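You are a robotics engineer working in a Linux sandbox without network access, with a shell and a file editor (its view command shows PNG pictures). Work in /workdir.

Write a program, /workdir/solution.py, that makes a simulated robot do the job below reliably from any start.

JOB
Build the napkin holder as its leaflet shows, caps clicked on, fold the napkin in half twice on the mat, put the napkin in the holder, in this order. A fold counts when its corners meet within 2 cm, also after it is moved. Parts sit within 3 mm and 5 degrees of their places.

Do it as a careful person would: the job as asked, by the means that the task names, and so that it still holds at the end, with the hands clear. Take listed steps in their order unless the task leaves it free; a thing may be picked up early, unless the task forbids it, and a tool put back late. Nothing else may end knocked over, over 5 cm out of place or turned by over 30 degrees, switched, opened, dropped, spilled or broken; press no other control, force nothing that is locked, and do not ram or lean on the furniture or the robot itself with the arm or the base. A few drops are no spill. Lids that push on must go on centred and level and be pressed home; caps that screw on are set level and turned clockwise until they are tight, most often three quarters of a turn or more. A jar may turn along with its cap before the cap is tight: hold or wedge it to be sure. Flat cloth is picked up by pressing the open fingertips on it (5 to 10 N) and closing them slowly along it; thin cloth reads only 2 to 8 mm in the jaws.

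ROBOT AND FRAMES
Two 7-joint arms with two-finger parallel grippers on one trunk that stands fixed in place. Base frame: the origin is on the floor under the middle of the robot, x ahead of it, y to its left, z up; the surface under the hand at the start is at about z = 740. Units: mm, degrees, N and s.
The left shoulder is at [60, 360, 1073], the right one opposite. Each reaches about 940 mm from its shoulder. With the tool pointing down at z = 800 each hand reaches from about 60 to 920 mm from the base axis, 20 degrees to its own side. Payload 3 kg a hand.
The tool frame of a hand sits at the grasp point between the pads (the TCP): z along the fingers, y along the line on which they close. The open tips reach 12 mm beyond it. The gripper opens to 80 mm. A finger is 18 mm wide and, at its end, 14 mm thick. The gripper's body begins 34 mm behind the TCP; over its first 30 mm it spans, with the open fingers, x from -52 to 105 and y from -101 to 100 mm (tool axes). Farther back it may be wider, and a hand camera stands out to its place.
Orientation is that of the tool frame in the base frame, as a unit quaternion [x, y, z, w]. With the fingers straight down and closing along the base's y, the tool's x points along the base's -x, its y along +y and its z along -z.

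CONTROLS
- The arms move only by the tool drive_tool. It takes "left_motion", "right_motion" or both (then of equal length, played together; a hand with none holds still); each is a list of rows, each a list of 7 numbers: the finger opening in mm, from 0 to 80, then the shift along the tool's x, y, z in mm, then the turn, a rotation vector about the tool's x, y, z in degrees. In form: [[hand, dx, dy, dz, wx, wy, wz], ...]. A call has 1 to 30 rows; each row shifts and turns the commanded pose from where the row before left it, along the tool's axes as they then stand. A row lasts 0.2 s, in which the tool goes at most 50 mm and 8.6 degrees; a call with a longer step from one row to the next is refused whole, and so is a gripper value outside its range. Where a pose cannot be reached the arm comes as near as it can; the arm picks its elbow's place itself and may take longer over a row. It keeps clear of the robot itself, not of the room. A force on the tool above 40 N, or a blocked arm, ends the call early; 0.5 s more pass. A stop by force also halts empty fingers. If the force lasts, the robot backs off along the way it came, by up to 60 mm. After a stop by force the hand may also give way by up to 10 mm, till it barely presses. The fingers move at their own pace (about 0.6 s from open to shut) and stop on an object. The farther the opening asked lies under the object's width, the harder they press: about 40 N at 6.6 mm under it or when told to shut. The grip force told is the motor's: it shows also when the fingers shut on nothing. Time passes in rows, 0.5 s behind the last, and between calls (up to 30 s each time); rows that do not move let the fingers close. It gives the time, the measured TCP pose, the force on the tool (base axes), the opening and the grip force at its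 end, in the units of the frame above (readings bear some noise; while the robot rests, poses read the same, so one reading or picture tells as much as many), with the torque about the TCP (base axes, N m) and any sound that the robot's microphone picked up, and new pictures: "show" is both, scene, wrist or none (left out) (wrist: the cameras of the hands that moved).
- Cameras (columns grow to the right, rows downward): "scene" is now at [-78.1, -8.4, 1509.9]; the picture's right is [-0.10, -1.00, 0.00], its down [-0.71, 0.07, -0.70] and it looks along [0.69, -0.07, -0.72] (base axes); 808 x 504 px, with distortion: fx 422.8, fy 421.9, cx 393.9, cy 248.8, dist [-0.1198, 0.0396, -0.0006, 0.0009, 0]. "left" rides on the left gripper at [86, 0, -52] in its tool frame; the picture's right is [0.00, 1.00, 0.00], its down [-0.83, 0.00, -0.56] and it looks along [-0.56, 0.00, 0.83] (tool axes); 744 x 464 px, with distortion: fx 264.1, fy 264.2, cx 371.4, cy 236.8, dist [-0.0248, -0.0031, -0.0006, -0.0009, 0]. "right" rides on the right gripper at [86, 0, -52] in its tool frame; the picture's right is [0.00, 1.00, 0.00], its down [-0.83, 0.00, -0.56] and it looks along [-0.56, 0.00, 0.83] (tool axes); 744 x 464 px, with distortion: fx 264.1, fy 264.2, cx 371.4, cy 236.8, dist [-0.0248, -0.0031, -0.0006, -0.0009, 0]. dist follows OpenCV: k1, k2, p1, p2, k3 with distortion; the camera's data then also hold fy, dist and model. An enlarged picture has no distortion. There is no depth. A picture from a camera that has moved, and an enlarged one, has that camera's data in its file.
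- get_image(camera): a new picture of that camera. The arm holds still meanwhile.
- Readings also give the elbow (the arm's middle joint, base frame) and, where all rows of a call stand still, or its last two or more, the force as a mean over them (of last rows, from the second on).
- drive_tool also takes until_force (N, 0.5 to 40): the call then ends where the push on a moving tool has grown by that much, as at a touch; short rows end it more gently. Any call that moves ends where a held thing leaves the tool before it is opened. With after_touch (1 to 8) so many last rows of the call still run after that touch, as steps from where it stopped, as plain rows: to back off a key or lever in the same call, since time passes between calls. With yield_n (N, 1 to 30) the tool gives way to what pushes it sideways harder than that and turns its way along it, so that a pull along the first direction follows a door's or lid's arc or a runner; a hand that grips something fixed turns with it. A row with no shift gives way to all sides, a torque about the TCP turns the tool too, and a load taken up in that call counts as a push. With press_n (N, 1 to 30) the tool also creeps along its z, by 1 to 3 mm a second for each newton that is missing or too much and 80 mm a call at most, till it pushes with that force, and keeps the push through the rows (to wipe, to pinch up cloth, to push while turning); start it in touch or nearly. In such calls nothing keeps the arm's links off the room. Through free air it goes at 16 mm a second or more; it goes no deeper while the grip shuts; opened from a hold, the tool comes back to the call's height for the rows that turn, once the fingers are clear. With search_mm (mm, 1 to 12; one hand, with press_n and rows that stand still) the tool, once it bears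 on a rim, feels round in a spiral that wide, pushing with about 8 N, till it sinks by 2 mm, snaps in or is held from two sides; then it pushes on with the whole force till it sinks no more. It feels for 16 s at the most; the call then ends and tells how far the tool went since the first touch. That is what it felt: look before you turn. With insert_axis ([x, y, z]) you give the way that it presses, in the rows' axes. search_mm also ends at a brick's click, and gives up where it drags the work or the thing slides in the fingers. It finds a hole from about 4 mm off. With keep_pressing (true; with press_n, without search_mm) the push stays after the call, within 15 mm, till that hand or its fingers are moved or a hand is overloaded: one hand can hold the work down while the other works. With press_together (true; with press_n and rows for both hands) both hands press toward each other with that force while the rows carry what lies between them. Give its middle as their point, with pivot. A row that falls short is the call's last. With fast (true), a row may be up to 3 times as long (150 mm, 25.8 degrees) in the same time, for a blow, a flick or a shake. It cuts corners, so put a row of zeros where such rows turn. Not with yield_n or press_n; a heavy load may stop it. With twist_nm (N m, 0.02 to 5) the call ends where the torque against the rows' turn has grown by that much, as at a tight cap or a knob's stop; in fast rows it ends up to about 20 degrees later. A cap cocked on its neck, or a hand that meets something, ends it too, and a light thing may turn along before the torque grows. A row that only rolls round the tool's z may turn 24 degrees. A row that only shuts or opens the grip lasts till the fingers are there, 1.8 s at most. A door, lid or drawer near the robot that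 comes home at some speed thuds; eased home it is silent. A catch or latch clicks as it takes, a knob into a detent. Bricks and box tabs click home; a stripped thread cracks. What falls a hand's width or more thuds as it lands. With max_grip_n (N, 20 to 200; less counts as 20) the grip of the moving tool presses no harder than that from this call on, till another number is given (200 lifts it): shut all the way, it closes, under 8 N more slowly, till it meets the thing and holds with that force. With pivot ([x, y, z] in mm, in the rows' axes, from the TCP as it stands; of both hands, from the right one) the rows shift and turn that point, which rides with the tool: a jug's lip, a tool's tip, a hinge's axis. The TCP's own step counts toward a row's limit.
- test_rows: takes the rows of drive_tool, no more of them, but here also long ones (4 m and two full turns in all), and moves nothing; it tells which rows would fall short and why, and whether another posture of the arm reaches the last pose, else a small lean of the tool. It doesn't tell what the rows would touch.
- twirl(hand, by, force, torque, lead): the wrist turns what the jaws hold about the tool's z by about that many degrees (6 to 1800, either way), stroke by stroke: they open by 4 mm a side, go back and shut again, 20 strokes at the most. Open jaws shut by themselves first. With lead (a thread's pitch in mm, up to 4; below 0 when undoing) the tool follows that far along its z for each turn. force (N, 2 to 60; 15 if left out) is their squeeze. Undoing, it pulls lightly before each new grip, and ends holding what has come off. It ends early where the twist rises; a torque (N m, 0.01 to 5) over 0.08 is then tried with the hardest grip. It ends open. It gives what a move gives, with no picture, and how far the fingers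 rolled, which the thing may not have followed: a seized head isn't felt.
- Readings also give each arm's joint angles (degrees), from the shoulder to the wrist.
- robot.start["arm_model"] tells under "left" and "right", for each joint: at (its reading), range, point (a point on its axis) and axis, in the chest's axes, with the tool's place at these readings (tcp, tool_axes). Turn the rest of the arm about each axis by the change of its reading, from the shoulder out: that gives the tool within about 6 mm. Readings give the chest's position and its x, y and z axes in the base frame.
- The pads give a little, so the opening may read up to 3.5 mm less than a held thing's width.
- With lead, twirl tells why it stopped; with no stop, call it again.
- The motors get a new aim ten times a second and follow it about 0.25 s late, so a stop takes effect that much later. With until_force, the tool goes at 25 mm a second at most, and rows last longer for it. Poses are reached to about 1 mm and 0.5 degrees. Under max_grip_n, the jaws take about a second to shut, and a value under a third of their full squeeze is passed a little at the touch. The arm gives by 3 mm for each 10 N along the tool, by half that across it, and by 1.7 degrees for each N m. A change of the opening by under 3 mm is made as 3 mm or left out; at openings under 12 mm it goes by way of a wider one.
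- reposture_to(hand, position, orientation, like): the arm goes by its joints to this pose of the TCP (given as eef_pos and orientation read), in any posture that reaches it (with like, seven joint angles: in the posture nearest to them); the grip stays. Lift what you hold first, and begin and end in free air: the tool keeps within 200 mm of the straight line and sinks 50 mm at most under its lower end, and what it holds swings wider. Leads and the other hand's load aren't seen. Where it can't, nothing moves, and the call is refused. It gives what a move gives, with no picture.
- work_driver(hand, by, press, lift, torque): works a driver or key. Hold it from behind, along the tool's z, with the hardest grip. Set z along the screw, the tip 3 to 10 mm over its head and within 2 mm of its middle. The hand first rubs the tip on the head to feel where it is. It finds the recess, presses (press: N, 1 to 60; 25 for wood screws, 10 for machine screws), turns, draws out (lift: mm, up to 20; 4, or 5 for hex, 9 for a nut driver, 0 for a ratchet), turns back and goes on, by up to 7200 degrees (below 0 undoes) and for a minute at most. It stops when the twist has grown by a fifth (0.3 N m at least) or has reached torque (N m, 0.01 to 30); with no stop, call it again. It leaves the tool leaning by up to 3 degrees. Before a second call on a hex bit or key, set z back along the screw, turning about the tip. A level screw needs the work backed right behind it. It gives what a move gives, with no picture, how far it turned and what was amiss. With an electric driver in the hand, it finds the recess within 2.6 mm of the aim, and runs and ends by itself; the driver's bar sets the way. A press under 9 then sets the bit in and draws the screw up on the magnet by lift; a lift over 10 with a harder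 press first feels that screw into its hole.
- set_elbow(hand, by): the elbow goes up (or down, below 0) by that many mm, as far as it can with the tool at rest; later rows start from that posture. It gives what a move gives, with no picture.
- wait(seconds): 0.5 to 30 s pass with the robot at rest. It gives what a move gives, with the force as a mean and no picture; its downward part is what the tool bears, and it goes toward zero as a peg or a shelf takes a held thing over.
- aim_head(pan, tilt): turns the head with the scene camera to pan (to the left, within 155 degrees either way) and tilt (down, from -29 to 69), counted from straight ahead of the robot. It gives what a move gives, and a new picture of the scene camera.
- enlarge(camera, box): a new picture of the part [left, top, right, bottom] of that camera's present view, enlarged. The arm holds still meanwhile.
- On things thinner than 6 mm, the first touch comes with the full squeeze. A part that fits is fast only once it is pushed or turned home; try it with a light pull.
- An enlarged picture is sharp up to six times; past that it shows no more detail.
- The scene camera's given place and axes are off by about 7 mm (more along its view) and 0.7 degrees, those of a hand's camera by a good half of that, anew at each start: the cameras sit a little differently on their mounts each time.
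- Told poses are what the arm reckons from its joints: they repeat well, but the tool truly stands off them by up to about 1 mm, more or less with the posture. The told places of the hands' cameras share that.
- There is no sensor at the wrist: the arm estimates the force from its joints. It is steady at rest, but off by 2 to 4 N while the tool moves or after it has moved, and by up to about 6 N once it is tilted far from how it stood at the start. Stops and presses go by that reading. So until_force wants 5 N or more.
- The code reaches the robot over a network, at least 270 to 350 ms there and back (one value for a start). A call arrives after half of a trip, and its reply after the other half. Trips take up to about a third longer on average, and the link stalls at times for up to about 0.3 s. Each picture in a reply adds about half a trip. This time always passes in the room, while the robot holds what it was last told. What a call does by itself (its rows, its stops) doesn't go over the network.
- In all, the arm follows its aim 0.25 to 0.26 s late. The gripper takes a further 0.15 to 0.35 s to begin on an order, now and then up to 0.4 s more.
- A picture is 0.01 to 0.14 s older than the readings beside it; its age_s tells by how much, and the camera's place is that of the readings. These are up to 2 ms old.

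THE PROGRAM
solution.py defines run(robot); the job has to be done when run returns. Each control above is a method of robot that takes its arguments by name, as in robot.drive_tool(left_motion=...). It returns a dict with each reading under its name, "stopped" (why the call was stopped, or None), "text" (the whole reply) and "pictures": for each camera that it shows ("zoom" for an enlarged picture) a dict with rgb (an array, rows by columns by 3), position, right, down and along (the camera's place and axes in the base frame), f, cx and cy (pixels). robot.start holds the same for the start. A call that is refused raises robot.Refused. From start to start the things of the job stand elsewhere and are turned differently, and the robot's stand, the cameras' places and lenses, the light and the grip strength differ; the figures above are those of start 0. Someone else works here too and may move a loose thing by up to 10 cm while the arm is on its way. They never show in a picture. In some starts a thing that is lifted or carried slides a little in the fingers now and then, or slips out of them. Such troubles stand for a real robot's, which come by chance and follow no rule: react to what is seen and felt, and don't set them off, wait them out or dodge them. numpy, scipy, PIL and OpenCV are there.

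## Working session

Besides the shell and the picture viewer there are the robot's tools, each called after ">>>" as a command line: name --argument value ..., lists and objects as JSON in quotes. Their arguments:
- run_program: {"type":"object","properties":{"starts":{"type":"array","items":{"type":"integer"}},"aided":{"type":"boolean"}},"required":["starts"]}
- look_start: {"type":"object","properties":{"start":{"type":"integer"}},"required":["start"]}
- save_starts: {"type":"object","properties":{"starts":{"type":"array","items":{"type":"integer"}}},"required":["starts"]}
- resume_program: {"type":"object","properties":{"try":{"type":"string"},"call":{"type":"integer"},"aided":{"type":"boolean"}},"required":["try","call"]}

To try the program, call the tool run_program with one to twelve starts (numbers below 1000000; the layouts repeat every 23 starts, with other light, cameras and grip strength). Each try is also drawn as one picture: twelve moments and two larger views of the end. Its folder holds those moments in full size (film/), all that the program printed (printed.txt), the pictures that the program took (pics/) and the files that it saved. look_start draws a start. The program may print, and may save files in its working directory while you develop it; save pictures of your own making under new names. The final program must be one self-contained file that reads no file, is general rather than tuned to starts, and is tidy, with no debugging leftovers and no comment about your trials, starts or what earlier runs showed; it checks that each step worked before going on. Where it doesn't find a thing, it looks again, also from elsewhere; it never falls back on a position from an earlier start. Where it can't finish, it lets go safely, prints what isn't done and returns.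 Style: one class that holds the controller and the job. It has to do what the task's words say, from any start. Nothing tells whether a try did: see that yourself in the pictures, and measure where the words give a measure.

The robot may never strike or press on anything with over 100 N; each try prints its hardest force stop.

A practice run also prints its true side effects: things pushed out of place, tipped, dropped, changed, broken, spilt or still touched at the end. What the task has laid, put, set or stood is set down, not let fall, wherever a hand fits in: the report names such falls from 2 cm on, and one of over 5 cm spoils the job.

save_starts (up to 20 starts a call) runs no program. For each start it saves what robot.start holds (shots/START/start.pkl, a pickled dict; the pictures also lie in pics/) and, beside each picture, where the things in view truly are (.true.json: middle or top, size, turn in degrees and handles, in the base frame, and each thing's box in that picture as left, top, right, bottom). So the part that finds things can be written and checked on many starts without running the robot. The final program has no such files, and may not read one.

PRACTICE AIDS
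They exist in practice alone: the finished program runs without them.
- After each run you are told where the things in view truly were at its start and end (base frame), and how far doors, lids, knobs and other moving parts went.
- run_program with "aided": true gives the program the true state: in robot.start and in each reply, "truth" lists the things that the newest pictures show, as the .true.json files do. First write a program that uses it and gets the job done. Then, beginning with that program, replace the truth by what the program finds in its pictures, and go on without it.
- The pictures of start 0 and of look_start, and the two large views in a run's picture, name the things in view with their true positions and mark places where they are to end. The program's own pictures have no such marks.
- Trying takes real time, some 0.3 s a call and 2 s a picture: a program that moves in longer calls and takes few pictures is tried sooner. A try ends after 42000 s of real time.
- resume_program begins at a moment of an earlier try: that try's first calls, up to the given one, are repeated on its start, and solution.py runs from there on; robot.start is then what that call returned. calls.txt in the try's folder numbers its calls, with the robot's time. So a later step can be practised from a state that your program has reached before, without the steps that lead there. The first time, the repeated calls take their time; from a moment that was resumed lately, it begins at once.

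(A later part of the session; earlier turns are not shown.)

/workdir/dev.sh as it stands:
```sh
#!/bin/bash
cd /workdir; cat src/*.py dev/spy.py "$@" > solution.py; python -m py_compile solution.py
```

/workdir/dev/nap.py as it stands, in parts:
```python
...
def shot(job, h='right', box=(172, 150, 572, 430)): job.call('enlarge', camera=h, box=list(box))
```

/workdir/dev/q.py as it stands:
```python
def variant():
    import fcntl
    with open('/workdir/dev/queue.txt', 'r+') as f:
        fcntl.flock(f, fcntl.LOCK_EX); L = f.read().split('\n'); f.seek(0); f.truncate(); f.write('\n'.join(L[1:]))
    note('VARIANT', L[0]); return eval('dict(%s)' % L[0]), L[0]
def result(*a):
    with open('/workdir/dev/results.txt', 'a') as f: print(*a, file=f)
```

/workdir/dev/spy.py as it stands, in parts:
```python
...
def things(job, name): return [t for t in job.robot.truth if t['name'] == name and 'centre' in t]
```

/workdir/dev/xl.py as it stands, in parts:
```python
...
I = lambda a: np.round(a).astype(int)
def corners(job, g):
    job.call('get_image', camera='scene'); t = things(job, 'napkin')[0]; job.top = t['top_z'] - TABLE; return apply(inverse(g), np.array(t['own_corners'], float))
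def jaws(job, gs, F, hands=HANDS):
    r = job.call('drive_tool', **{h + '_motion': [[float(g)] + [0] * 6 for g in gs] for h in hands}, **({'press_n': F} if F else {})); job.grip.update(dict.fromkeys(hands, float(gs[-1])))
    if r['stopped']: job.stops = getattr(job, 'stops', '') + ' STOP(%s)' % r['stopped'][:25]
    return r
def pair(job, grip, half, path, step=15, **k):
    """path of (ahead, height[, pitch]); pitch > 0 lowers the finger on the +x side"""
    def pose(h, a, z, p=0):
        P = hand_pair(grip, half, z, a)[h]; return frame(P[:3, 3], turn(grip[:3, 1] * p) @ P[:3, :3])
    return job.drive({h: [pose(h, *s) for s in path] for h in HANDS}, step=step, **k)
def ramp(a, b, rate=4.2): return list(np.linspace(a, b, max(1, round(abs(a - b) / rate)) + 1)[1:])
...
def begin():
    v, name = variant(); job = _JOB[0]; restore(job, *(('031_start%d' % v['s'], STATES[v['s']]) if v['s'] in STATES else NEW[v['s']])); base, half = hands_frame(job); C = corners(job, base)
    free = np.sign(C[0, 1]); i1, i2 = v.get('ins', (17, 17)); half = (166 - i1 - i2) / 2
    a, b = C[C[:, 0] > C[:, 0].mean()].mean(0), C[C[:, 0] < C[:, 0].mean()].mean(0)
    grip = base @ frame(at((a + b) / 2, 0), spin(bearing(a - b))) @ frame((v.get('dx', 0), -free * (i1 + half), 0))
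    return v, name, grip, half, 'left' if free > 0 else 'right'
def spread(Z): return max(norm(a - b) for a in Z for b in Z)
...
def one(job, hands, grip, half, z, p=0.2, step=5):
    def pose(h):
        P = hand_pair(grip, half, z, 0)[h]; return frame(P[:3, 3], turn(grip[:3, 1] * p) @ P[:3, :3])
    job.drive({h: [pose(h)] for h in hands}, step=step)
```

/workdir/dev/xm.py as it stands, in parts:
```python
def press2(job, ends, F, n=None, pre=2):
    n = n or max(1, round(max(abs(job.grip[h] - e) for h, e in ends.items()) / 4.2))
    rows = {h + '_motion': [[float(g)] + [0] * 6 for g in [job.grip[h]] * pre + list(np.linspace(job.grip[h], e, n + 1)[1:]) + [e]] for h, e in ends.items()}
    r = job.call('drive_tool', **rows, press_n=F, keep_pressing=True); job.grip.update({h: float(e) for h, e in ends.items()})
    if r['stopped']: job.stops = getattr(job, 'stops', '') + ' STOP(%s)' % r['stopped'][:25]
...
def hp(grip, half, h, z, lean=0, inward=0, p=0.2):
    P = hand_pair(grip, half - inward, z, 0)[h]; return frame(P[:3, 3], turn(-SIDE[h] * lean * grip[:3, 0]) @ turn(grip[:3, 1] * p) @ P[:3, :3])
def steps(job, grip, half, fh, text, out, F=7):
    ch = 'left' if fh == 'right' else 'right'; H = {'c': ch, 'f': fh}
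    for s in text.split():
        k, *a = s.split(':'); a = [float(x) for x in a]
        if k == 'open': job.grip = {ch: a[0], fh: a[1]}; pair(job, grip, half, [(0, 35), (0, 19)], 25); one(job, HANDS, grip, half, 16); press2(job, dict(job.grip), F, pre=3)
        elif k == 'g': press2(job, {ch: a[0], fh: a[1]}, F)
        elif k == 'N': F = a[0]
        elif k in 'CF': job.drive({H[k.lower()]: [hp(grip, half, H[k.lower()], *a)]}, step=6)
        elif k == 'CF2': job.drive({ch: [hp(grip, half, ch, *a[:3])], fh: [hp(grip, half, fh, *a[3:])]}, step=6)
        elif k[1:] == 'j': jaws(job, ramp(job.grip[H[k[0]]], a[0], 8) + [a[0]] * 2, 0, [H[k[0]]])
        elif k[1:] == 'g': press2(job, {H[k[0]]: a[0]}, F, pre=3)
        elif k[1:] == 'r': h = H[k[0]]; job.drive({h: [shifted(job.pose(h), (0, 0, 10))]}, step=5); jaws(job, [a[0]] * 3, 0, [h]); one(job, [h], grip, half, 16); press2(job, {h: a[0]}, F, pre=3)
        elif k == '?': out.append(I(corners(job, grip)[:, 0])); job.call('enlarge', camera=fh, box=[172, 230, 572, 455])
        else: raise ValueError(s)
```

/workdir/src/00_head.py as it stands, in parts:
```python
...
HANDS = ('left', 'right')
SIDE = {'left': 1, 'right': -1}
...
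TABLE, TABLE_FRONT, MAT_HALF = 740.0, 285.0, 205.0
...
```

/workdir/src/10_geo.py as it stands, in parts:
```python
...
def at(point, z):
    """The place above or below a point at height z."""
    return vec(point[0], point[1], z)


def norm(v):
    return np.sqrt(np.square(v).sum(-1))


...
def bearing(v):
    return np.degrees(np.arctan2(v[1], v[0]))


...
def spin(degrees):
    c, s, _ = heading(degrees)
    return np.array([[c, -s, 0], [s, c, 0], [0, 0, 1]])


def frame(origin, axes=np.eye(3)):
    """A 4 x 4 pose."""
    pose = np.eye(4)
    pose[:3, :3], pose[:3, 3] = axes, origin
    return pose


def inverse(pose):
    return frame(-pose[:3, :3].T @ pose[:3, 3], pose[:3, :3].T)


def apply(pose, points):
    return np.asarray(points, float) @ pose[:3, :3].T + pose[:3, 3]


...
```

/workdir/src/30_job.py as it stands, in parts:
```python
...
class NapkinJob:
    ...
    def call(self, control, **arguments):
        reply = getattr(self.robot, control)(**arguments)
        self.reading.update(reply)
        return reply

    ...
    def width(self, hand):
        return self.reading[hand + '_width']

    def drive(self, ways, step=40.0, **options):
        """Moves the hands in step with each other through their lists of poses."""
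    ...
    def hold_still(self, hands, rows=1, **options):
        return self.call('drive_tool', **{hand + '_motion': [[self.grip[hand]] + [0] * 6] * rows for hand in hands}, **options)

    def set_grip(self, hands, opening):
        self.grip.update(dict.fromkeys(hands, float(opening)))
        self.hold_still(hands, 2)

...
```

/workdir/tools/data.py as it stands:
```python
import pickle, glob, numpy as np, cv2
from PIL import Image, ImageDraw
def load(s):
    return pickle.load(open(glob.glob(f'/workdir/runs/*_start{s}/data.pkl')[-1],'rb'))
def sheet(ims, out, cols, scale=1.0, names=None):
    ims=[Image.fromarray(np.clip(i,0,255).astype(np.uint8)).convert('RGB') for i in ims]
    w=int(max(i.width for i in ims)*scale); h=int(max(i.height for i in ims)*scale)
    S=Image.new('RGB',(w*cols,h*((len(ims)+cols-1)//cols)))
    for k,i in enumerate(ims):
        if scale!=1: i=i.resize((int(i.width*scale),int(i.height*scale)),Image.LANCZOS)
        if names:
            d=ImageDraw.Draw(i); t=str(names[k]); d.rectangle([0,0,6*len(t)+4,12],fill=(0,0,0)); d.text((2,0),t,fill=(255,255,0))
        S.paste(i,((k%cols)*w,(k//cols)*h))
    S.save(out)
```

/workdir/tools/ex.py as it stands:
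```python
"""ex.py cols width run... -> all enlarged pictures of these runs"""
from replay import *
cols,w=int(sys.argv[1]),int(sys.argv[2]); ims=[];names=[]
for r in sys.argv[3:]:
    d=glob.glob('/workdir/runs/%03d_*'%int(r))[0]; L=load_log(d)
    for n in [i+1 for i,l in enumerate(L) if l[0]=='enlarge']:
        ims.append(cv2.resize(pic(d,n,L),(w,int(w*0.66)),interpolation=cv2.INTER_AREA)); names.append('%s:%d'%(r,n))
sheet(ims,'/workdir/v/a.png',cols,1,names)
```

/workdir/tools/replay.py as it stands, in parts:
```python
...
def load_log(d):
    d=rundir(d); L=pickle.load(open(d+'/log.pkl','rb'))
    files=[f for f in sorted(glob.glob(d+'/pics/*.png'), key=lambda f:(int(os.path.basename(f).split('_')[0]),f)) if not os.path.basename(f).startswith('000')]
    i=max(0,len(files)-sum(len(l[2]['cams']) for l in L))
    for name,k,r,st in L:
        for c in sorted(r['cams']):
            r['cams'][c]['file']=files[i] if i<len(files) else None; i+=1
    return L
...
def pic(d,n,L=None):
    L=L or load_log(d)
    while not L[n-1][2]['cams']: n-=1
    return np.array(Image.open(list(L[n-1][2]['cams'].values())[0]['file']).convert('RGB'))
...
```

View /workdir/v/a.png

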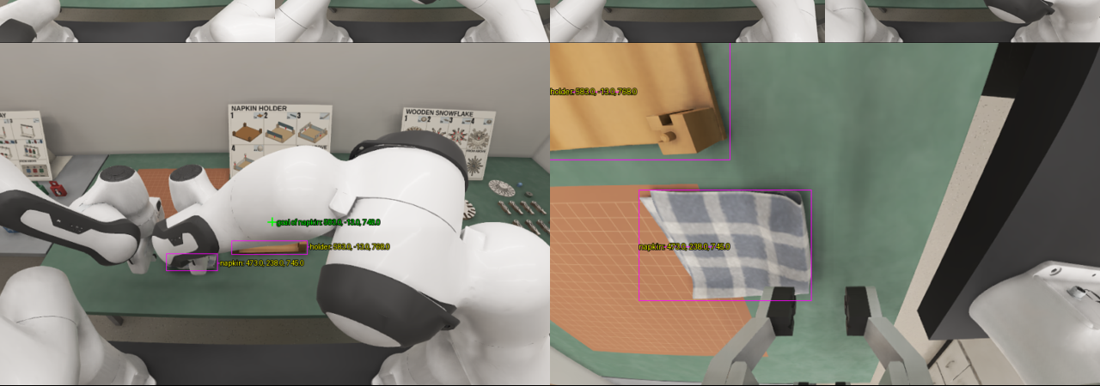

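```bash
cd /workdir && cat > dev/x28.py <<'E'
G0 = frame((440, 235, TABLE))
PATHS = dict(old=[(265, 167), (205, 147), (148, 127), (70, 72), (30, 36), (0, 20)],
             hi=[(310, 182), (205, 147), (148, 127), (70, 72), (30, 36), (0, 20)],
             mid=[(270, 182), (175, 140), (85, 85), (30, 36), (0, 20)],
             short=[(220, 182), (160, 148), (95, 92), (30, 34), (0, 20)])
def outline(job, g):
    return apply(inverse(g), np.array(things(job, 'napkin')[0]['corners'], float))
def report(job, tag, g=G0):
    Z = corners(job, g); O = outline(job, g); O = O[np.argsort(O[:, 0])]; result('   ', tag, I(Z[:, 0]), I(Z[:, 1]), 'e%d' % spread(Z), 'out', I(O[:, 0]), 'top', I(job.top), 'w', job.width('left'), job.width('right')); return Z
def lay(job, half, name, pitch=0, step=12, dz=0):
    path = [(a, z + dz * (z > 100), -pitch * min(1, z / 72)) for a, z in PATHS[name]]
    pair(job, G0, half, [(path[0][0], 200, -pitch), path[0]], 20); job.hold_still(HANDS, 4); pair(job, G0, half, path[1:], step)
def lift(job, half): pair(job, G0, half, [(60, 110), (110, 200)], 20)
def release(job, half, kind='sweep'):
    if kind == 'sweep': job.set_grip(HANDS, 26); pair(job, G0, half, [(-40, 25), (-65, 45), (-65, 130)], 8)
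    if kind == 'open': job.set_grip(HANDS, 80); pair(job, G0, half, [(0, 130)], 15)
    if kind == 'press':
        pair(job, G0, half, [(0, 17)], 8); press2(job, dict.fromkeys(HANDS, 70), 5, pre=1); pair(job, G0, half, [(0, 130)], 15)
def carry(job, fh, d=50, op=80, over=8, ci=17, F=7, pics=0, rel='sweep', path='hi', dz=0, stop=0):
    Z = corners(job, G0); O = outline(job, G0); a, b = sorted(sorted(O, key=lambda c: c[0])[:2], key=lambda c: c[1]); s = SIDE[fh]
    B = b if s > 0 else a; yaw = bearing(Z.mean(0) - B); g = G0 @ frame(at(B, 0), spin(yaw)); wide = norm((a - b)[:2]); half = (wide - ci - (over - 9)) / 2
    g = g @ frame((d - op / 2, -s * (over - 9 + half), 0)); job.grip = dict.fromkeys(HANDS, float(op)); shot = lambda: pics and job.call('enlarge', camera=fh, box=[222, 270, 522, 458])
    pair(job, g, half, [(0, 60), (0, 20)], 25); one(job, HANDS, g, half, 18); press2(job, dict(job.grip), F, pre=3); shot(); press2(job, dict.fromkeys(HANDS, 26), F); shot(); press2(job, dict.fromkeys(HANDS, stop), F); shot()
    if stop: one(job, HANDS, g, half, 20); jaws(job, [0] * 3, 0)
    pair(job, g, half, [(20, 110), (40, 200)], 18); Z = corners(job, G0); h = job.pose(fh)[2, 3] - TABLE - Z[:, 2]; shot()
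    lay(job, half, path, dz=dz); report(job, 'carried %s H%s wide %d' % ((d, op, over), I(h), wide)); release(job, half, rel); report(job, rel); shot()
def main(job):
    v, name, grip, half, fh = begin(); out = [name, '\n   ']
    steps(job, grip, half, fh, v.get('do', 'open:50:50 g:26:26 g:0:0'), out); result(*out, I(corners(job, grip)[:, 0]), getattr(job, 'stops', ''))
    pair(job, grip, half, [(0, 200)], 15)
    for n, p in enumerate(v.get('lays', [('hi',)])):
        if n: lift(job, half)
        lay(job, half, *p); report(job, str(p))
    release(job, half, v.get('rel', 'sweep')); report(job, v.get('rel', 'sweep')); job.call('enlarge', camera=fh, box=[172, 130, 572, 400])
    for c in v.get('c', ()): carry(job, fh, **c)
E
./dev.sh dev/nap.py dev/q.py dev/xl.py dev/xm.py dev/x28.py; : > dev/results.txt
cat > dev/queue.txt <<'E'
s=89,ins=(-1,17),lays=[('hi',),('old',),('mid',),('short',),('short',20),('mid',20),('short',0,30),('hi',)],rel='open'
s=68,ins=(3,17),c=[dict(d=50,op=80,pics=1)]
s=70,ins=(7,17),rel='open',c=[dict(d=34,op=70,pics=1,rel='open')]
s=71,ins=(3,17),rel='press',c=[dict(d=58,op=58,pics=1,rel='press',dz=-25)]
E
```

```text
(no output)
```

>>> resume_program --try "031_start89" --call 72 --aided true

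```text
start 89: the program ran to its end; ended at 327 s after 53 calls; force stops 0; side effects: none; picture: runs/128_start89/film.png
truly, at the start (base frame, mm): holder middle [583.0, -13.0, 768.0], turned -89.0 degrees; snowflake panel middle [632.0, -189.0, 764.0], turned -1.0 degrees; lettered panel middle [632.0, -225.0, 764.0], turned -1.0 degrees; snowflake panel middle [631.0, -261.0, 764.0], turned -1.0 degrees; lettered panel middle [631.0, -297.0, 764.0], turned -1.0 degrees; snow cap middle [798.0, -160.0, 750.0], turned -34.0 degrees; snow cap middle [748.0, 88.0, 750.0], turned -34.0 degrees; snow cap middle [804.0, -2.0, 750.0], turned -66.0 degrees; snow cap middle [756.0, -130.0, 750.0], turned -89.0 degrees; napkin middle [740.0, 377.0, 741.0], its own corners [[532.0, 490.0, 741.0], [624.0, 170.0, 741.0], [946.0, 269.0, 741.0], [857.0, 575.0, 741.0]], 98% lying open; mat top [710.0, 360.0, 740.0], turned 90.0 degrees; holder top [583.0, -13.0, 748.0], turned 91.0 degrees; panel rest middle [632.0, -243.0, 748.0], turned -91.0 degrees; long snowflake arm middle [585.0, -372.0, 746.0], turned -3.0 degrees; long snowflake arm middle [735.0, -372.0, 746.0], turned 3.0 degrees; long snowflake arm middle [585.0, -438.0, 746.0], turned 1.0 degrees
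truly, at the end (base frame, mm): holder middle [583.0, -13.0, 768.0], turned -89.0 degrees; snowflake panel middle [632.0, -189.0, 764.0], turned -1.0 degrees; snow cap middle [798.0, -160.0, 750.0], turned -34.0 degrees; snow cap middle [748.0, 88.0, 750.0], turned -34.0 degrees; snow cap middle [804.0, -2.0, 750.0], turned -66.0 degrees; snow cap middle [756.0, -130.0, 750.0], turned -89.0 degrees; napkin middle [551.0, 283.0, 748.0], its own corners [[668.0, 399.0, 758.0], [591.0, 337.0, 741.0], [593.0, 147.0, 741.0], [599.0, 150.0, 741.0]], 36% lying open; mat top [710.0, 360.0, 740.0], turned 90.0 degrees; holder top [583.0, -13.0, 748.0], turned 91.0 degrees
calls 53 time 326
```

>>> resume_program --try "031_start68" --call 65 --aided true

```text
start 68: the program ran to its end; ended at 254 s after 38 calls; force stops 0; side effects: none; picture: runs/129_start68/film.png
truly, at the start (base frame, mm): holder middle [552.0, 14.0, 768.0], turned -90.0 degrees; snowflake panel middle [624.0, -185.0, 764.0], turned 7.0 degrees; lettered panel middle [628.0, -221.0, 764.0], turned 7.0 degrees; snowflake panel middle [632.0, -257.0, 764.0], turned 7.0 degrees; lettered panel middle [637.0, -292.0, 764.0], turned 7.0 degrees; snow cap middle [754.0, 8.0, 750.0], turned -136.0 degrees; snow cap middle [736.0, -58.0, 750.0], turned 61.0 degrees; snow cap middle [788.0, -141.0, 750.0], turned -112.0 degrees; snow cap middle [807.0, -232.0, 750.0], turned 27.0 degrees; napkin middle [719.0, 405.0, 741.0], its own corners [[491.0, 471.0, 741.0], [652.0, 180.0, 741.0], [943.0, 346.0, 741.0], [791.0, 623.0, 741.0]], 98% lying open; mat top [710.0, 360.0, 740.0], turned 90.0 degrees; holder top [552.0, 14.0, 748.0], turned 90.0 degrees; panel rest middle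 [630.0, -239.0, 748.0], turned -83.0 degrees; long snowflake arm middle [585.0, -372.0, 746.0], turned -3.0 degrees; long snowflake arm middle [585.0, -438.0, 746.0], turned 1.0 degrees; long snowflake arm middle [735.0, -372.0, 746.0], turned 3.0 degrees
truly, at the end (base frame, mm): holder middle [552.0, 14.0, 768.0], turned -90.0 degrees; snowflake panel middle [624.0, -185.0, 764.0], turned 7.0 degrees; lettered panel middle [628.0, -221.0, 764.0], turned 7.0 degrees; snowflake panel middle [632.0, -257.0, 764.0], turned 7.0 degrees; lettered panel middle [637.0, -292.0, 764.0], turned 7.0 degrees; snow cap middle [736.0, -58.0, 750.0], turned 61.0 degrees; snow cap middle [788.0, -141.0, 750.0], turned -112.0 degrees; snow cap middle [807.0, -232.0, 750.0], turned 27.0 degrees; napkin middle [567.0, 194.0, 753.0], its own corners [[667.0, 163.0, 753.0], [634.0, 172.0, 741.0], [547.0, 84.0, 749.0], [555.0, 208.0, 770.0]], 29% lying open; mat top [710.0, 360.0, 740.0], turned 90.0 degrees; holder top [552.0, 14.0, 748.0], turned 90.0 degrees
calls 38 time 253
```

>>> resume_program --try "031_start70" --call 65 --aided true

```text
start 70: the program ran to its end; ended at 252 s after 38 calls; force stops 0; side effects: none; picture: runs/130_start70/film.png
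truly, at the start (base frame, mm): holder middle [623.0, 5.0, 768.0], turned -85.0 degrees; snowflake panel middle [591.0, -191.0, 764.0], turned -7.0 degrees; lettered panel middle [587.0, -227.0, 764.0], turned -7.0 degrees; snowflake panel middle [582.0, -263.0, 764.0], turned -7.0 degrees; lettered panel middle [578.0, -299.0, 764.0], turned -7.0 degrees; snow cap middle [791.0, -140.0, 750.0], turned -171.0 degrees; snow cap middle [801.0, 12.0, 750.0], turned -178.0 degrees; snow cap middle [788.0, -36.0, 750.0], turned -100.0 degrees; snow cap middle [792.0, -245.0, 750.0], turned 100.0 degrees; napkin middle [692.0, 365.0, 741.0], its own corners [[490.0, 489.0, 741.0], [567.0, 164.0, 741.0], [893.0, 248.0, 741.0], [818.0, 558.0, 741.0]], 98% lying open; mat top [710.0, 360.0, 740.0], turned 90.0 degrees; holder top [623.0, 5.0, 748.0], turned 95.0 degrees; panel rest middle [584.0, -245.0, 748.0], turned -97.0 degrees; long snowflake arm middle [585.0, -372.0, 746.0], turned -3.0 degrees; long snowflake arm middle [585.0, -438.0, 746.0], turned 1.0 degrees; long snowflake arm middle [735.0, -372.0, 746.0], turned 3.0 degrees
truly, at the end (base frame, mm): holder middle [623.0, 5.0, 768.0], turned -85.0 degrees; snowflake panel middle [591.0, -191.0, 764.0], turned -7.0 degrees; lettered panel middle [587.0, -227.0, 764.0], turned -7.0 degrees; snowflake panel middle [582.0, -263.0, 764.0], turned -7.0 degrees; lettered panel middle [578.0, -299.0, 764.0], turned -7.0 degrees; snow cap middle [801.0, 12.0, 750.0], turned -178.0 degrees; snow cap middle [788.0, -36.0, 750.0], turned -100.0 degrees; snow cap middle [792.0, -245.0, 750.0], turned 100.0 degrees; napkin middle [567.0, 194.0, 755.0], its own corners [[704.0, 237.0, 741.0], [664.0, 202.0, 771.0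], [563.0, 134.0, 779.0], [607.0, 188.0, 776.0]], 21% lying open; mat top [710.0, 360.0, 740.0], turned 90.0 degrees; holder top [623.0, 5.0, 748.0], turned 95.0 degrees; panel rest middle [584.0, -245.0, 748.0], turned -97.0 degrees
calls 38 time 251
```

>>> resume_program --try "031_start71" --call 52 --aided true

```text
start 71: the program ran to its end; ended at 232 s after 40 calls; force stops 0; side effects: none; picture: runs/131_start71/film.png
truly, at the start (base frame, mm): holder middle [652.0, -169.0, 768.0], turned -93.0 degrees; snowflake panel middle [558.0, -382.0, 764.0], turned 32.0 degrees; lettered panel middle [577.0, -412.0, 764.0], turned 32.0 degrees; snowflake panel middle [596.0, -442.0, 764.0], turned 32.0 degrees; lettered panel middle [616.0, -473.0, 764.0], turned 32.0 degrees; snow cap middle [818.0, -60.0, 750.0], turned 67.0 degrees; snow cap middle [816.0, -185.0, 750.0], turned -79.0 degrees; snow cap middle [755.0, -360.0, 750.0], turned 159.0 degrees; snow cap middle [797.0, -477.0, 750.0], turned 21.0 degrees; napkin middle [695.0, 201.0, 741.0], its own corners [[529.0, 369.0, 741.0], [525.0, 36.0, 741.0], [861.0, 38.0, 741.0], [864.0, 357.0, 741.0]], 98% lying open; mat top [710.0, 160.0, 740.0], turned 90.0 degrees; holder top [652.0, -169.0, 748.0], turned 87.0 degrees; panel rest middle [587.0, -427.0, 748.0], turned -58.0 degrees; long snowflake arm middle [585.0, -572.0, 746.0], turned -3.0 degrees; long snowflake arm middle [585.0, -638.0, 746.0], turned 1.0 degrees
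truly, at the end (base frame, mm): holder middle [652.0, -169.0, 768.0], turned -93.0 degrees; snowflake panel middle [558.0, -382.0, 764.0], turned 32.0 degrees; lettered panel middle [577.0, -412.0, 764.0], turned 32.0 degrees; snowflake panel middle [596.0, -442.0, 764.0], turned 32.0 degrees; lettered panel middle [616.0, -473.0, 764.0], turned 32.0 degrees; snow cap middle [818.0, -60.0, 750.0], turned 67.0 degrees; snow cap middle [755.0, -360.0, 750.0], turned 159.0 degrees; snow cap middle [797.0, -477.0, 750.0], turned 21.0 degrees; napkin middle [538.0, 221.0, 743.0], its own corners [[590.0, 288.0, 744.0], [637.0, 311.0, 741.0], [653.0, 302.0, 741.0], [586.0, 285.0, 743.0]], 31% lying open; mat top [710.0, 160.0, 740.0], turned 90.0 degrees; holder top [652.0, -169.0, 748.0], turned 87.0 degrees; star ornament pack middle [550.0, 660.0, 778.0], turned -90.0 degrees; snowflake ornament pack middle [650.0, 660.0, 778.0], turned -84.0 degrees
calls 40 time 230
```

```bash
cd /workdir && cat dev/results.txt; : > dev/results.txt; cd tools; python ex.py 6 230 129 130 131
```

```text
s=89,ins=(-1,17),lays=[('hi',),('old',),('mid',),('short',),('short',20),('mid',20),('short',0,30),('hi',)],rel='open' 
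    [ 151 -147 -144  143] 
    ('hi',) [152 147 138 146] [-75 -65 -68 -75] e15 out [-14  -1 151 152] top 28 w 1.8 2.3
    ('old',) [181 111 130 142] [ 74 108 -87 -78] e195 out [  0   1 142 162] top 52 w 1.8 2.0
    ('mid',) [209 123 130 139] [148 122 -87 -80] e247 out [  0  18 130 209] top 30 w 1.8 2.0
    ('short',) [208 120 129 139] [134 116 -89 -82] e236 out [  0 124 129 208] top 29 w 1.8 2.0
    ('short', 20) [182 121 144 148] [127 121 -81 -76] e211 out [  0  20 144 164] top 28 w 1.8 2.0
    ('mid', 20) [200 131 144 148] [160 106 -80 -75] e246 out [  0 109 144 200] top 32 w 1.8 2.0
    ('short', 0, 30) [192 127 140 147] [144 104 -80 -75] e229 out [  0  19 147 173] top 31 w 1.8 2.0
    ('hi',) [196 128 142 147] [165 107 -79 -75] e250 out [  0 105 142 196] top 31 w 1.8 2.0
    open [228 151 153 159] [164 102 -88 -85] e263 out [ -1 159 189 228] top 28 w 79.8 79.8
s=68,ins=(3,17),c=[dict(d=50,op=80,pics=1)] 
    [ 150 -144 -143  143] 
    ('hi',) [169 142 141 148] [ 54  31 -78 -67] e135 out [ -1   0 134 141] top 30 w 2.9 2.2
    sweep [173 145 141 146] [ 51  29 -80 -70] e135 out [-15 -15 140 141] top 32 w 25.9 26.3
    carried (50, 80, 8) H[186 199 117 119] wide 165 [227 194 105 120] [ -72  -63 -151  -91] e145 out [ -1  95 105 228] top 47 w 0.0 2.2
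    sweep [227 194 107 115] [ -72  -63 -151  -27] e143 out [-26 107 119 231] top 47 w 25.9 25.9
s=70,ins=(7,17),rel='open',c=[dict(d=34,op=70,pics=1,rel='open')] 
    [ 153 -147 -143  145] 
    ('hi',) [186 138 119 146] [  3  28 -95 -71] e124 out [-13   0 119 145] top 29 w 2.9 2.2
    open [199 157 116 149] [ -26   10 -107  -87] e123 out [-20  18 149 177] top 30 w 79.9 79.9
    carried (34, 70, 8) H[193 198 125 145] wide 165 [248 197 104 142] [   2  -26 -100  -48] e180 out [-14  62 135 248] top 48 w 0.0 2.2
    open [264 224 123 167] [   2  -33 -101  -47] e178 out [ -3  75 147 264] top 41 w 79.9 79.9
s=71,ins=(3,17),rel='press',c=[dict(d=58,op=58,pics=1,rel='press',dz=-25)] 
    [ 148 -145 -147  143] 
    ('hi',) [147 114 122 140] [86 99 95 85] e35 out [-16  -1 147 152] top 27 w 2.9 2.6
    press [179 138 146 171] [ 87 104 101  86] e44 out [ 12  19 179 184] top 27 w 70.5 69.7
    carried (58, 58, 8) H[128 183 198 129] wide 160 [118 168 184 116] [57 79 70 52] e70 out [ -4   1 182 184] top 27 w 1.8 10.1
    press [150 197 213 146] [53 76 67 50] e69 out [ 16  19 210 213] top 22 w 70.2 70.2
```

View /workdir/v/a.png

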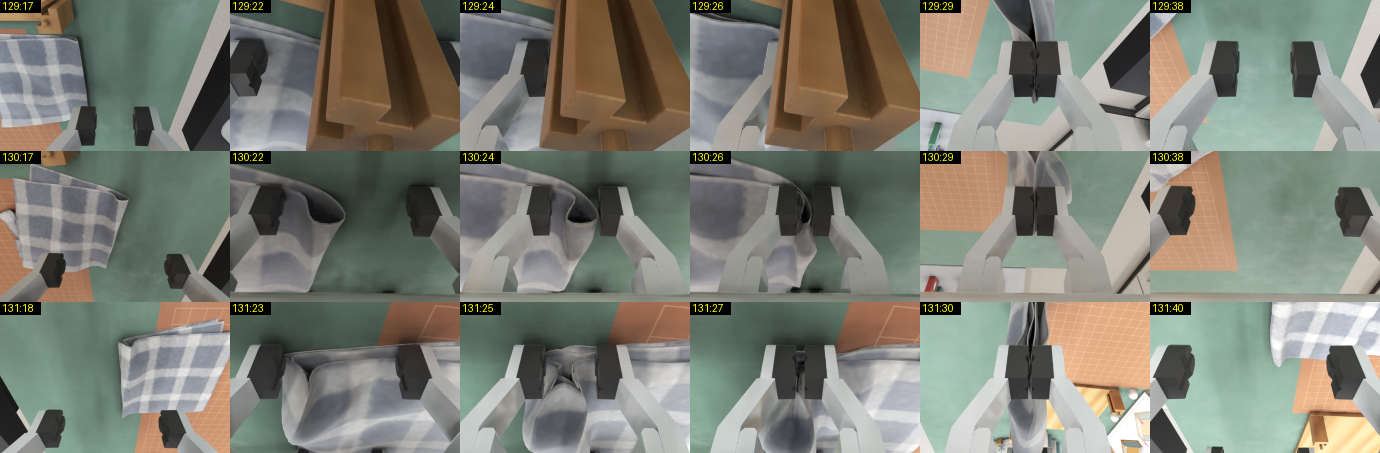

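```bash
cd /workdir/tools && grep -v track ../runs/129_start68/spy.txt | cut -c1-150 | sed -n 8,17p; python - <<'E'
from replay import *
ims=[]
for r,f in (('129_start68',None),('128_start89',None)):
    fs=sorted(glob.glob('/workdir/runs/%s/film/*'%r)); print([os.path.basename(x) for x in fs])
d='/workdir/runs/128_start89'; L=load_log(d); ns=[i+1 for i,l in enumerate(L) if l[0]=='get_image']; print(ns)
ims=[pic(d,n,L)[120:400,60:460] for n in ns[2:5]]+[np.array(Image.open(f).convert('RGB').resize((808,504)))[120:400,60:460] for f in sorted(glob.glob(d+'/film/*'))[7:10]]
sheet(ims,'/workdir/v/a.png',3,1,['']*6)
E
```

```text
#7 main>corners camera=scene
#8 main>pair  l [521.9, 345.8, 937.6] w2.9 F[-1, 1, 1] r [521.9, 198.0, 935.2] w2.2 F[0, -1, -2]
#9 lay>pair  l [750.4, 309.1, 921.5] w2.9 F[-1, 0, 0] r [750.1, 162.3, 922.1] w2.2 F[1, 0, -2]
#10 main>lay  l [750.3, 309.0, 921.7] w2.9 F[-1, 0, 0] r [749.8, 162.4, 922.4] w2.2 F[1, 0, -2]
#11 lay>pair  l [459.3, 307.7, 770.4] w2.9 F[0, 0, 1] r [459.8, 163.4, 770.0] w2.2 F[0, -2, -2]
#12 lay>pair  l [439.6, 307.1, 760.0] w2.9 F[-1, 2, 2] r [440.2, 163.7, 759.9] w2.2 F[0, -2, -1]
#13 report>corners camera=scene
#14 release>set_grip  l [439.6, 307.3, 759.5] w25.9 F[-1, 1, 0] r [439.7, 163.7, 759.6] w26.3 F[-1, -1, 0]
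#15 release>pair  l [374.7, 307.6, 870.0] w25.9 F[-1, 1, 0] r [375.2, 162.0, 869.8] w26.3 F[-2, -2, 0]
#16 report>corners camera=scene
['00_167s.png', '01_170s.png', '02_179s.png', '03_203s.png', '04_205s.png', '05_212s.png', '06_213s.png', '07_227s.png', '08_231s.png', '09_246s.png', '10_253s.png', '11_254s.png']
['00_185s.png', '01_205s.png', '02_205s.png', '03_223s.png', '04_238s.png', '05_252s.png', '06_253s.png', '07_280s.png', '08_294s.png', '09_321s.png', '10_321s.png', '11_327s.png']
[1, 7, 13, 18, 23, 28, 33, 38, 43, 49, 52]
```

View /workdir/v/a.png

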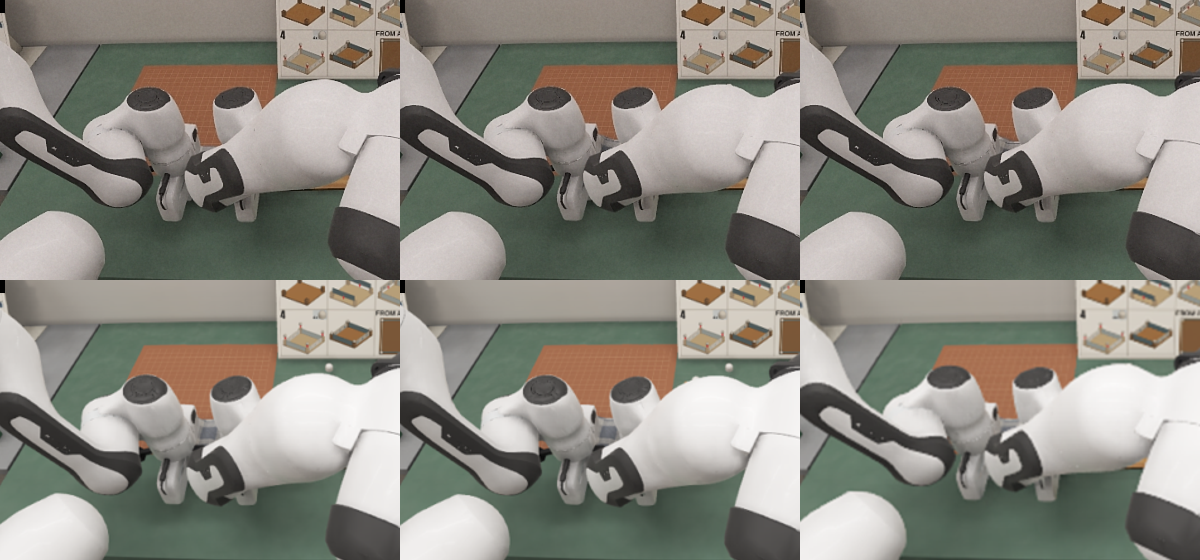

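```bash
cd /workdir && python - <<'E'
s=open('dev/xm.py').read()
s=s.replace("        elif k == '?':","        elif k == 'G': job.call('drive_tool', **{h + '_motion': [[job.grip[h]] + [0] * 6] for h in HANDS}, max_grip_n=a[0])\n        elif k == 'j': jaws(job, ramp(job.grip[fh], a[0], 8) + [a[0]] * 3, 0)\n        elif k == '?':")
open('dev/xm.py','w').write(s)
E
cat > dev/x29.py <<'E'
def main(job):
    v, name, grip, half, fh = begin(); out = [name, '\n   ']; ch = 'left' if fh == 'right' else 'right'
    steps(job, grip, half, fh, v['do'], out); inn = v.get('inn', 0); grip = grip @ frame((0, -SIDE[fh] * inn / 2, 0)); half -= inn / 2
    def rep(tag):
        Z = corners(job, G0); d = (Z[2:].mean(0) - Z[:2].mean(0)); out.append('%s %d,%d w%.1f/%.1f' % (tag, d[1], d[2], job.width(fh), job.width(ch)))
    rep('table'); pair(job, grip, half, [(0, 200)], 15); rep('lift'); pair(job, G0, half, [(60, 200)], 20); rep('moved'); job.call('wait', seconds=12); rep('12s')
    for d in (-3, 0, 2, 0): pair(job, G0, half + d / 2, [(60, 200)]); job.hold_still(HANDS, 5); d and rep('d%d' % d)
    for lean in (12, 0, -6, 0): job.drive({fh: [hp(G0 @ frame((60, 0, 0)), half, fh, 200, lean)]}); lean or rep('roll')
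    pair(job, G0, half, [(310, 182), (60, 200)], 20); rep('far')
    lay(job, half, 'short'); result(*out); report(job, 'short'); lift(job, half); lay(job, half, 'mid'); report(job, 'mid')
E
./dev.sh dev/nap.py dev/q.py dev/xl.py dev/xm.py dev/x28.py dev/x29.py; : > dev/results.txt
cat > dev/queue.txt <<'E'
s=68,ins=(-1,17),do='open:50:50 g:26:26 g:0:0'
s=68,ins=(-1,17),do='open:50:50 g:26:26 g:12:12 C:18 F:18 F:18:0:14 j:0',inn=14
s=68,ins=(-1,17),do='open:50:50 g:26:26 g:12:12 C:18 F:18 j:3'
s=68,ins=(-1,17),do='G:20 open:50:50 g:26:26 g:12:12 C:18 F:18 F:18:0:14 j:0',inn=14
E
```

```text
(no output)
```

>>> resume_program --try "031_start68" --call 65 --aided true

```text
start 68: the program ran to its end; ended at 254 s after 40 calls; force stops 0; side effects: plaid napkin is still touched; picture: runs/132_start68/film.png
truly, at the start (base frame, mm): holder middle [552.0, 14.0, 768.0], turned -90.0 degrees; snowflake panel middle [624.0, -185.0, 764.0], turned 7.0 degrees; lettered panel middle [628.0, -221.0, 764.0], turned 7.0 degrees; snowflake panel middle [632.0, -257.0, 764.0], turned 7.0 degrees; lettered panel middle [637.0, -292.0, 764.0], turned 7.0 degrees; snow cap middle [754.0, 8.0, 750.0], turned -136.0 degrees; snow cap middle [736.0, -58.0, 750.0], turned 61.0 degrees; snow cap middle [788.0, -141.0, 750.0], turned -112.0 degrees; snow cap middle [807.0, -232.0, 750.0], turned 27.0 degrees; napkin middle [719.0, 405.0, 741.0], its own corners [[491.0, 471.0, 741.0], [652.0, 180.0, 741.0], [943.0, 346.0, 741.0], [791.0, 623.0, 741.0]], 98% lying open; mat top [710.0, 360.0, 740.0], turned 90.0 degrees; holder top [552.0, 14.0, 748.0], turned 90.0 degrees; panel rest middle [630.0, -239.0, 748.0], turned -83.0 degrees; long snowflake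 arm middle [585.0, -372.0, 746.0], turned -3.0 degrees; long snowflake arm middle [585.0, -438.0, 746.0], turned 1.0 degrees; long snowflake arm middle [735.0, -372.0, 746.0], turned 3.0 degrees
truly, at the end (base frame, mm): holder middle [552.0, 14.0, 768.0], turned -90.0 degrees; snowflake panel middle [624.0, -185.0, 764.0], turned 7.0 degrees; lettered panel middle [628.0, -221.0, 764.0], turned 7.0 degrees; snowflake panel middle [632.0, -257.0, 764.0], turned 7.0 degrees; lettered panel middle [637.0, -292.0, 764.0], turned 7.0 degrees; snow cap middle [736.0, -58.0, 750.0], turned 61.0 degrees; snow cap middle [788.0, -141.0, 750.0], turned -112.0 degrees; napkin middle [510.0, 242.0, 743.0], its own corners [[592.0, 162.0, 743.0], [589.0, 164.0, 742.0], [584.0, 164.0, 741.0], [589.0, 163.0, 744.0]], 25% lying open; mat top [710.0, 360.0, 740.0], turned 90.0 degrees; holder top [552.0, 14.0, 748.0], turned 90.0 degrees; panel rest middle [630.0, -239.0, 748.0], turned -83.0 degrees
calls 40 time 254
```

>>> resume_program --try "031_start68" --call 65 --aided true

```text
start 68: the program ran to its end; ended at 259 s after 44 calls; force stops 0; side effects: plaid napkin is still touched; picture: runs/133_start68/film.png
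truly, at the start (base frame, mm): holder middle [552.0, 14.0, 768.0], turned -90.0 degrees; snowflake panel middle [624.0, -185.0, 764.0], turned 7.0 degrees; lettered panel middle [628.0, -221.0, 764.0], turned 7.0 degrees; snowflake panel middle [632.0, -257.0, 764.0], turned 7.0 degrees; lettered panel middle [637.0, -292.0, 764.0], turned 7.0 degrees; snow cap middle [754.0, 8.0, 750.0], turned -136.0 degrees; snow cap middle [736.0, -58.0, 750.0], turned 61.0 degrees; snow cap middle [788.0, -141.0, 750.0], turned -112.0 degrees; snow cap middle [807.0, -232.0, 750.0], turned 27.0 degrees; napkin middle [719.0, 405.0, 741.0], its own corners [[491.0, 471.0, 741.0], [652.0, 180.0, 741.0], [943.0, 346.0, 741.0], [791.0, 623.0, 741.0]], 98% lying open; mat top [710.0, 360.0, 740.0], turned 90.0 degrees; holder top [552.0, 14.0, 748.0], turned 90.0 degrees; panel rest middle [630.0, -239.0, 748.0], turned -83.0 degrees; long snowflake arm middle [585.0, -372.0, 746.0], turned -3.0 degrees; long snowflake arm middle [585.0, -438.0, 746.0], turned 1.0 degrees; long snowflake arm middle [735.0, -372.0, 746.0], turned 3.0 degrees
truly, at the end (base frame, mm): holder middle [552.0, 14.0, 768.0], turned -90.0 degrees; snowflake panel middle [624.0, -185.0, 764.0], turned 7.0 degrees; lettered panel middle [628.0, -221.0, 764.0], turned 7.0 degrees; snowflake panel middle [632.0, -257.0, 764.0], turned 7.0 degrees; lettered panel middle [637.0, -292.0, 764.0], turned 7.0 degrees; snow cap middle [736.0, -58.0, 750.0], turned 61.0 degrees; snow cap middle [788.0, -141.0, 750.0], turned -112.0 degrees; snow cap middle [807.0, -232.0, 750.0], turned 27.0 degrees; napkin middle [510.0, 237.0, 743.0], its own corners [[592.0, 158.0, 742.0], [585.0, 156.0, 741.0], [580.0,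 155.0, 741.0], [588.0, 159.0, 743.0]], 25% lying open; mat top [710.0, 360.0, 740.0], turned 90.0 degrees; holder top [552.0, 14.0, 748.0], turned 90.0 degrees; panel rest middle [630.0, -239.0, 748.0], turned -83.0 degrees
calls 44 time 259
```

>>> resume_program --try "031_start68" --call 65 --aided true

```text
start 68: the program ran to its end; ended at 254 s after 43 calls; force stops 0; side effects: plaid napkin is still touched; picture: runs/134_start68/film.png
truly, at the start (base frame, mm): holder middle [552.0, 14.0, 768.0], turned -90.0 degrees; snowflake panel middle [624.0, -185.0, 764.0], turned 7.0 degrees; lettered panel middle [628.0, -221.0, 764.0], turned 7.0 degrees; snowflake panel middle [632.0, -257.0, 764.0], turned 7.0 degrees; lettered panel middle [637.0, -292.0, 764.0], turned 7.0 degrees; snow cap middle [754.0, 8.0, 750.0], turned -136.0 degrees; snow cap middle [736.0, -58.0, 750.0], turned 61.0 degrees; snow cap middle [788.0, -141.0, 750.0], turned -112.0 degrees; snow cap middle [807.0, -232.0, 750.0], turned 27.0 degrees; napkin middle [719.0, 405.0, 741.0], its own corners [[491.0, 471.0, 741.0], [652.0, 180.0, 741.0], [943.0, 346.0, 741.0], [791.0, 623.0, 741.0]], 98% lying open; mat top [710.0, 360.0, 740.0], turned 90.0 degrees; holder top [552.0, 14.0, 748.0], turned 90.0 degrees; panel rest middle [630.0, -239.0, 748.0], turned -83.0 degrees; long snowflake arm middle [585.0, -372.0, 746.0], turned -3.0 degrees; long snowflake arm middle [585.0, -438.0, 746.0], turned 1.0 degrees; long snowflake arm middle [735.0, -372.0, 746.0], turned 3.0 degrees
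truly, at the end (base frame, mm): holder middle [552.0, 14.0, 768.0], turned -90.0 degrees; snowflake panel middle [624.0, -185.0, 764.0], turned 7.0 degrees; lettered panel middle [628.0, -221.0, 764.0], turned 7.0 degrees; snowflake panel middle [632.0, -257.0, 764.0], turned 7.0 degrees; lettered panel middle [637.0, -292.0, 764.0], turned 7.0 degrees; snow cap middle [754.0, 8.0, 750.0], turned -136.0 degrees; snow cap middle [736.0, -58.0, 750.0], turned 61.0 degrees; snow cap middle [788.0, -141.0, 750.0], turned -112.0 degrees; napkin middle [509.0, 241.0, 743.0], its own corners [[591.0, 161.0, 743.0], [588.0, 162.0, 742.0], [584.0, 162.0, 741.0], [588.0, 163.0, 744.0]], 24% lying open; mat top [710.0, 360.0, 740.0], turned 90.0 degrees; holder top [552.0, 14.0, 748.0], turned 90.0 degrees; panel rest middle [630.0, -239.0, 748.0], turned -83.0 degrees
calls 43 time 254
```

>>> resume_program --try "031_start68" --call 65 --aided true

```text
start 68: the program ran to its end; ended at 261 s after 45 calls; force stops 0; side effects: plaid napkin is still touched; picture: runs/135_start68/film.png
truly, at the start (base frame, mm): holder middle [552.0, 14.0, 768.0], turned -90.0 degrees; snowflake panel middle [624.0, -185.0, 764.0], turned 7.0 degrees; lettered panel middle [628.0, -221.0, 764.0], turned 7.0 degrees; snowflake panel middle [632.0, -257.0, 764.0], turned 7.0 degrees; lettered panel middle [637.0, -292.0, 764.0], turned 7.0 degrees; snow cap middle [754.0, 8.0, 750.0], turned -136.0 degrees; snow cap middle [736.0, -58.0, 750.0], turned 61.0 degrees; snow cap middle [788.0, -141.0, 750.0], turned -112.0 degrees; snow cap middle [807.0, -232.0, 750.0], turned 27.0 degrees; napkin middle [719.0, 405.0, 741.0], its own corners [[491.0,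 471.0, 741.0], [652.0, 180.0, 741.0], [943.0, 346.0, 741.0], [791.0, 623.0, 741.0]], 98% lying open; mat top [710.0, 360.0, 740.0], turned 90.0 degrees; holder top [552.0, 14.0, 748.0], turned 90.0 degrees; panel rest middle [630.0, -239.0, 748.0], turned -83.0 degrees; long snowflake arm middle [585.0, -372.0, 746.0], turned -3.0 degrees; long snowflake arm middle [585.0, -438.0, 746.0], turned 1.0 degrees; long snowflake arm middle [735.0, -372.0, 746.0], turned 3.0 degrees
truly, at the end (base frame, mm): holder middle [552.0, 14.0, 768.0], turned -90.0 degrees; snowflake panel middle [624.0, -185.0, 764.0], turned 7.0 degrees; lettered panel middle [628.0, -221.0, 764.0], turned 7.0 degrees; snowflake panel middle [632.0, -257.0, 764.0], turned 7.0 degrees; lettered panel middle [637.0, -292.0, 764.0], turned 7.0 degrees; snow cap middle [754.0, 8.0, 750.0], turned -136.0 degrees; snow cap middle [736.0, -58.0, 750.0], turned 61.0 degrees; snow cap middle [788.0, -141.0, 750.0], turned -112.0 degrees; napkin middle [507.0, 236.0, 744.0], its own corners [[592.0, 155.0, 741.0], [588.0, 161.0, 741.0], [564.0, 149.0, 741.0], [581.0, 154.0, 744.0]], 25% lying open; mat top [710.0, 360.0, 740.0], turned 90.0 degrees; holder top [552.0, 14.0, 748.0], turned 90.0 degrees; panel rest middle [630.0, -239.0, 748.0], turned -83.0 degrees
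calls 45 time 260
```

```bash
cd /workdir && cat dev/results.txt; : > dev/results.txt
```

```text
s=68,ins=(-1,17),do='open:50:50 g:26:26 g:0:0' 
    table -2,1 w4.0/3.6 lift -1,5 w4.0/3.6 moved -1,4 w4.0/3.6 12s -1,4 w4.0/3.6 d-3 -1,4 w4.0/3.6 d2 -2,4 w4.0/3.6 roll -1,4 w4.0/3.6 roll -1,4 w4.0/3.6 far -1,3 w4.0/3.6
    short [153 149 142 150] [-74 -73 -74 -73] e11 out [  0   0 153 154] top 25 w 4.0 4.0
    mid [152 149 144 149] [-73 -71 -71 -72] e8 out [ -2  -1 152 152] top 25 w 3.6 4.0
s=68,ins=(-1,17),do='open:50:50 g:26:26 g:12:12 C:18 F:18 F:18:0:14 j:0',inn=14 
    table -2,1 w3.6/2.9 lift -2,5 w3.6/2.9 moved -3,5 w3.6/2.9 12s -2,5 w3.6/2.9 d-3 -2,5 w3.6/2.9 d2 -2,5 w3.6/2.9 roll -3,4 w3.6/2.9 roll -2,4 w3.6/2.9 far -2,4 w3.6/2.9
    short [153 146 139 149] [-77 -78 -81 -76] e14 out [ -1   0 152 153] top 25 w 2.9 4.0
    mid [152 145 140 147] [-77 -79 -80 -76] e12 out [ -1  -1 152 152] top 24 w 2.9 3.6
s=68,ins=(-1,17),do='open:50:50 g:26:26 g:12:12 C:18 F:18 j:3' 
    table -2,1 w4.0/4.0 lift -1,4 w4.0/4.0 moved -2,4 w4.0/4.0 12s -1,4 w4.0/4.0 d-3 -1,4 w4.0/4.0 d2 -1,4 w4.0/4.0 roll -1,3 w4.0/4.0 roll -1,4 w4.0/4.0 far 0,3 w4.0/4.0
    short [153 149 144 149] [-72 -70 -72 -71] e9 out [ -2   0 152 153] top 24 w 4.0 4.3
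    mid [151 148 144 148] [-74 -73 -73 -72] e7 out [ -3  -2 151 151] top 25 w 4.0 4.0
s=68,ins=(-1,17),do='G:20 open:50:50 g:26:26 g:12:12 C:18 F:18 F:18:0:14 j:0',inn=14 
    table -1,1 w3.2/3.2 lift 0,10 w3.2/3.2 moved -2,10 w3.2/3.2 12s -1,10 w3.2/3.2 d-3 -1,10 w3.2/3.2 d2 -1,11 w3.2/3.2 roll -1,10 w3.2/3.2 roll -1,10 w3.2/3.2 far -2,10 w3.2/3.2
    short [151 149 123 139] [-78 -73 -85 -80] e28 out [-11  -1 151 152] top 27 w 3.2 3.2
    mid [152 148 124 141] [-80 -74 -86 -81] e28 out [-11  -2 151 152] top 27 w 3.2 3.2
```

```bash
cd /workdir && sed -i "s/        elif k == '?':/        elif k == 'z': job.call('enlarge', camera=fh, box=[312, 285, 432, 365])\n        elif k == '?':/" dev/xm.py && ./dev.sh dev/nap.py dev/q.py dev/xl.py dev/xm.py dev/x28.py dev/x29.py; : > dev/results.txt
cat > dev/queue.txt <<'E'
s=68,ins=(3,17),do='open:50:50 g:26:26 z g:12:12 z C:18 F:18 j:3 z'
s=70,ins=(7,17),do='open:50:50 g:26:26 z g:12:12 z C:18 F:18 j:3 z'
s=89,ins=(-1,17),do='open:50:50 g:26:26 z g:12:12 z C:18 F:18 j:3 z'
s=71,ins=(3,17),do='open:50:50 g:26:26 z g:12:12 z C:18 F:18 j:3 z'
E
```

```text
(no output)
```

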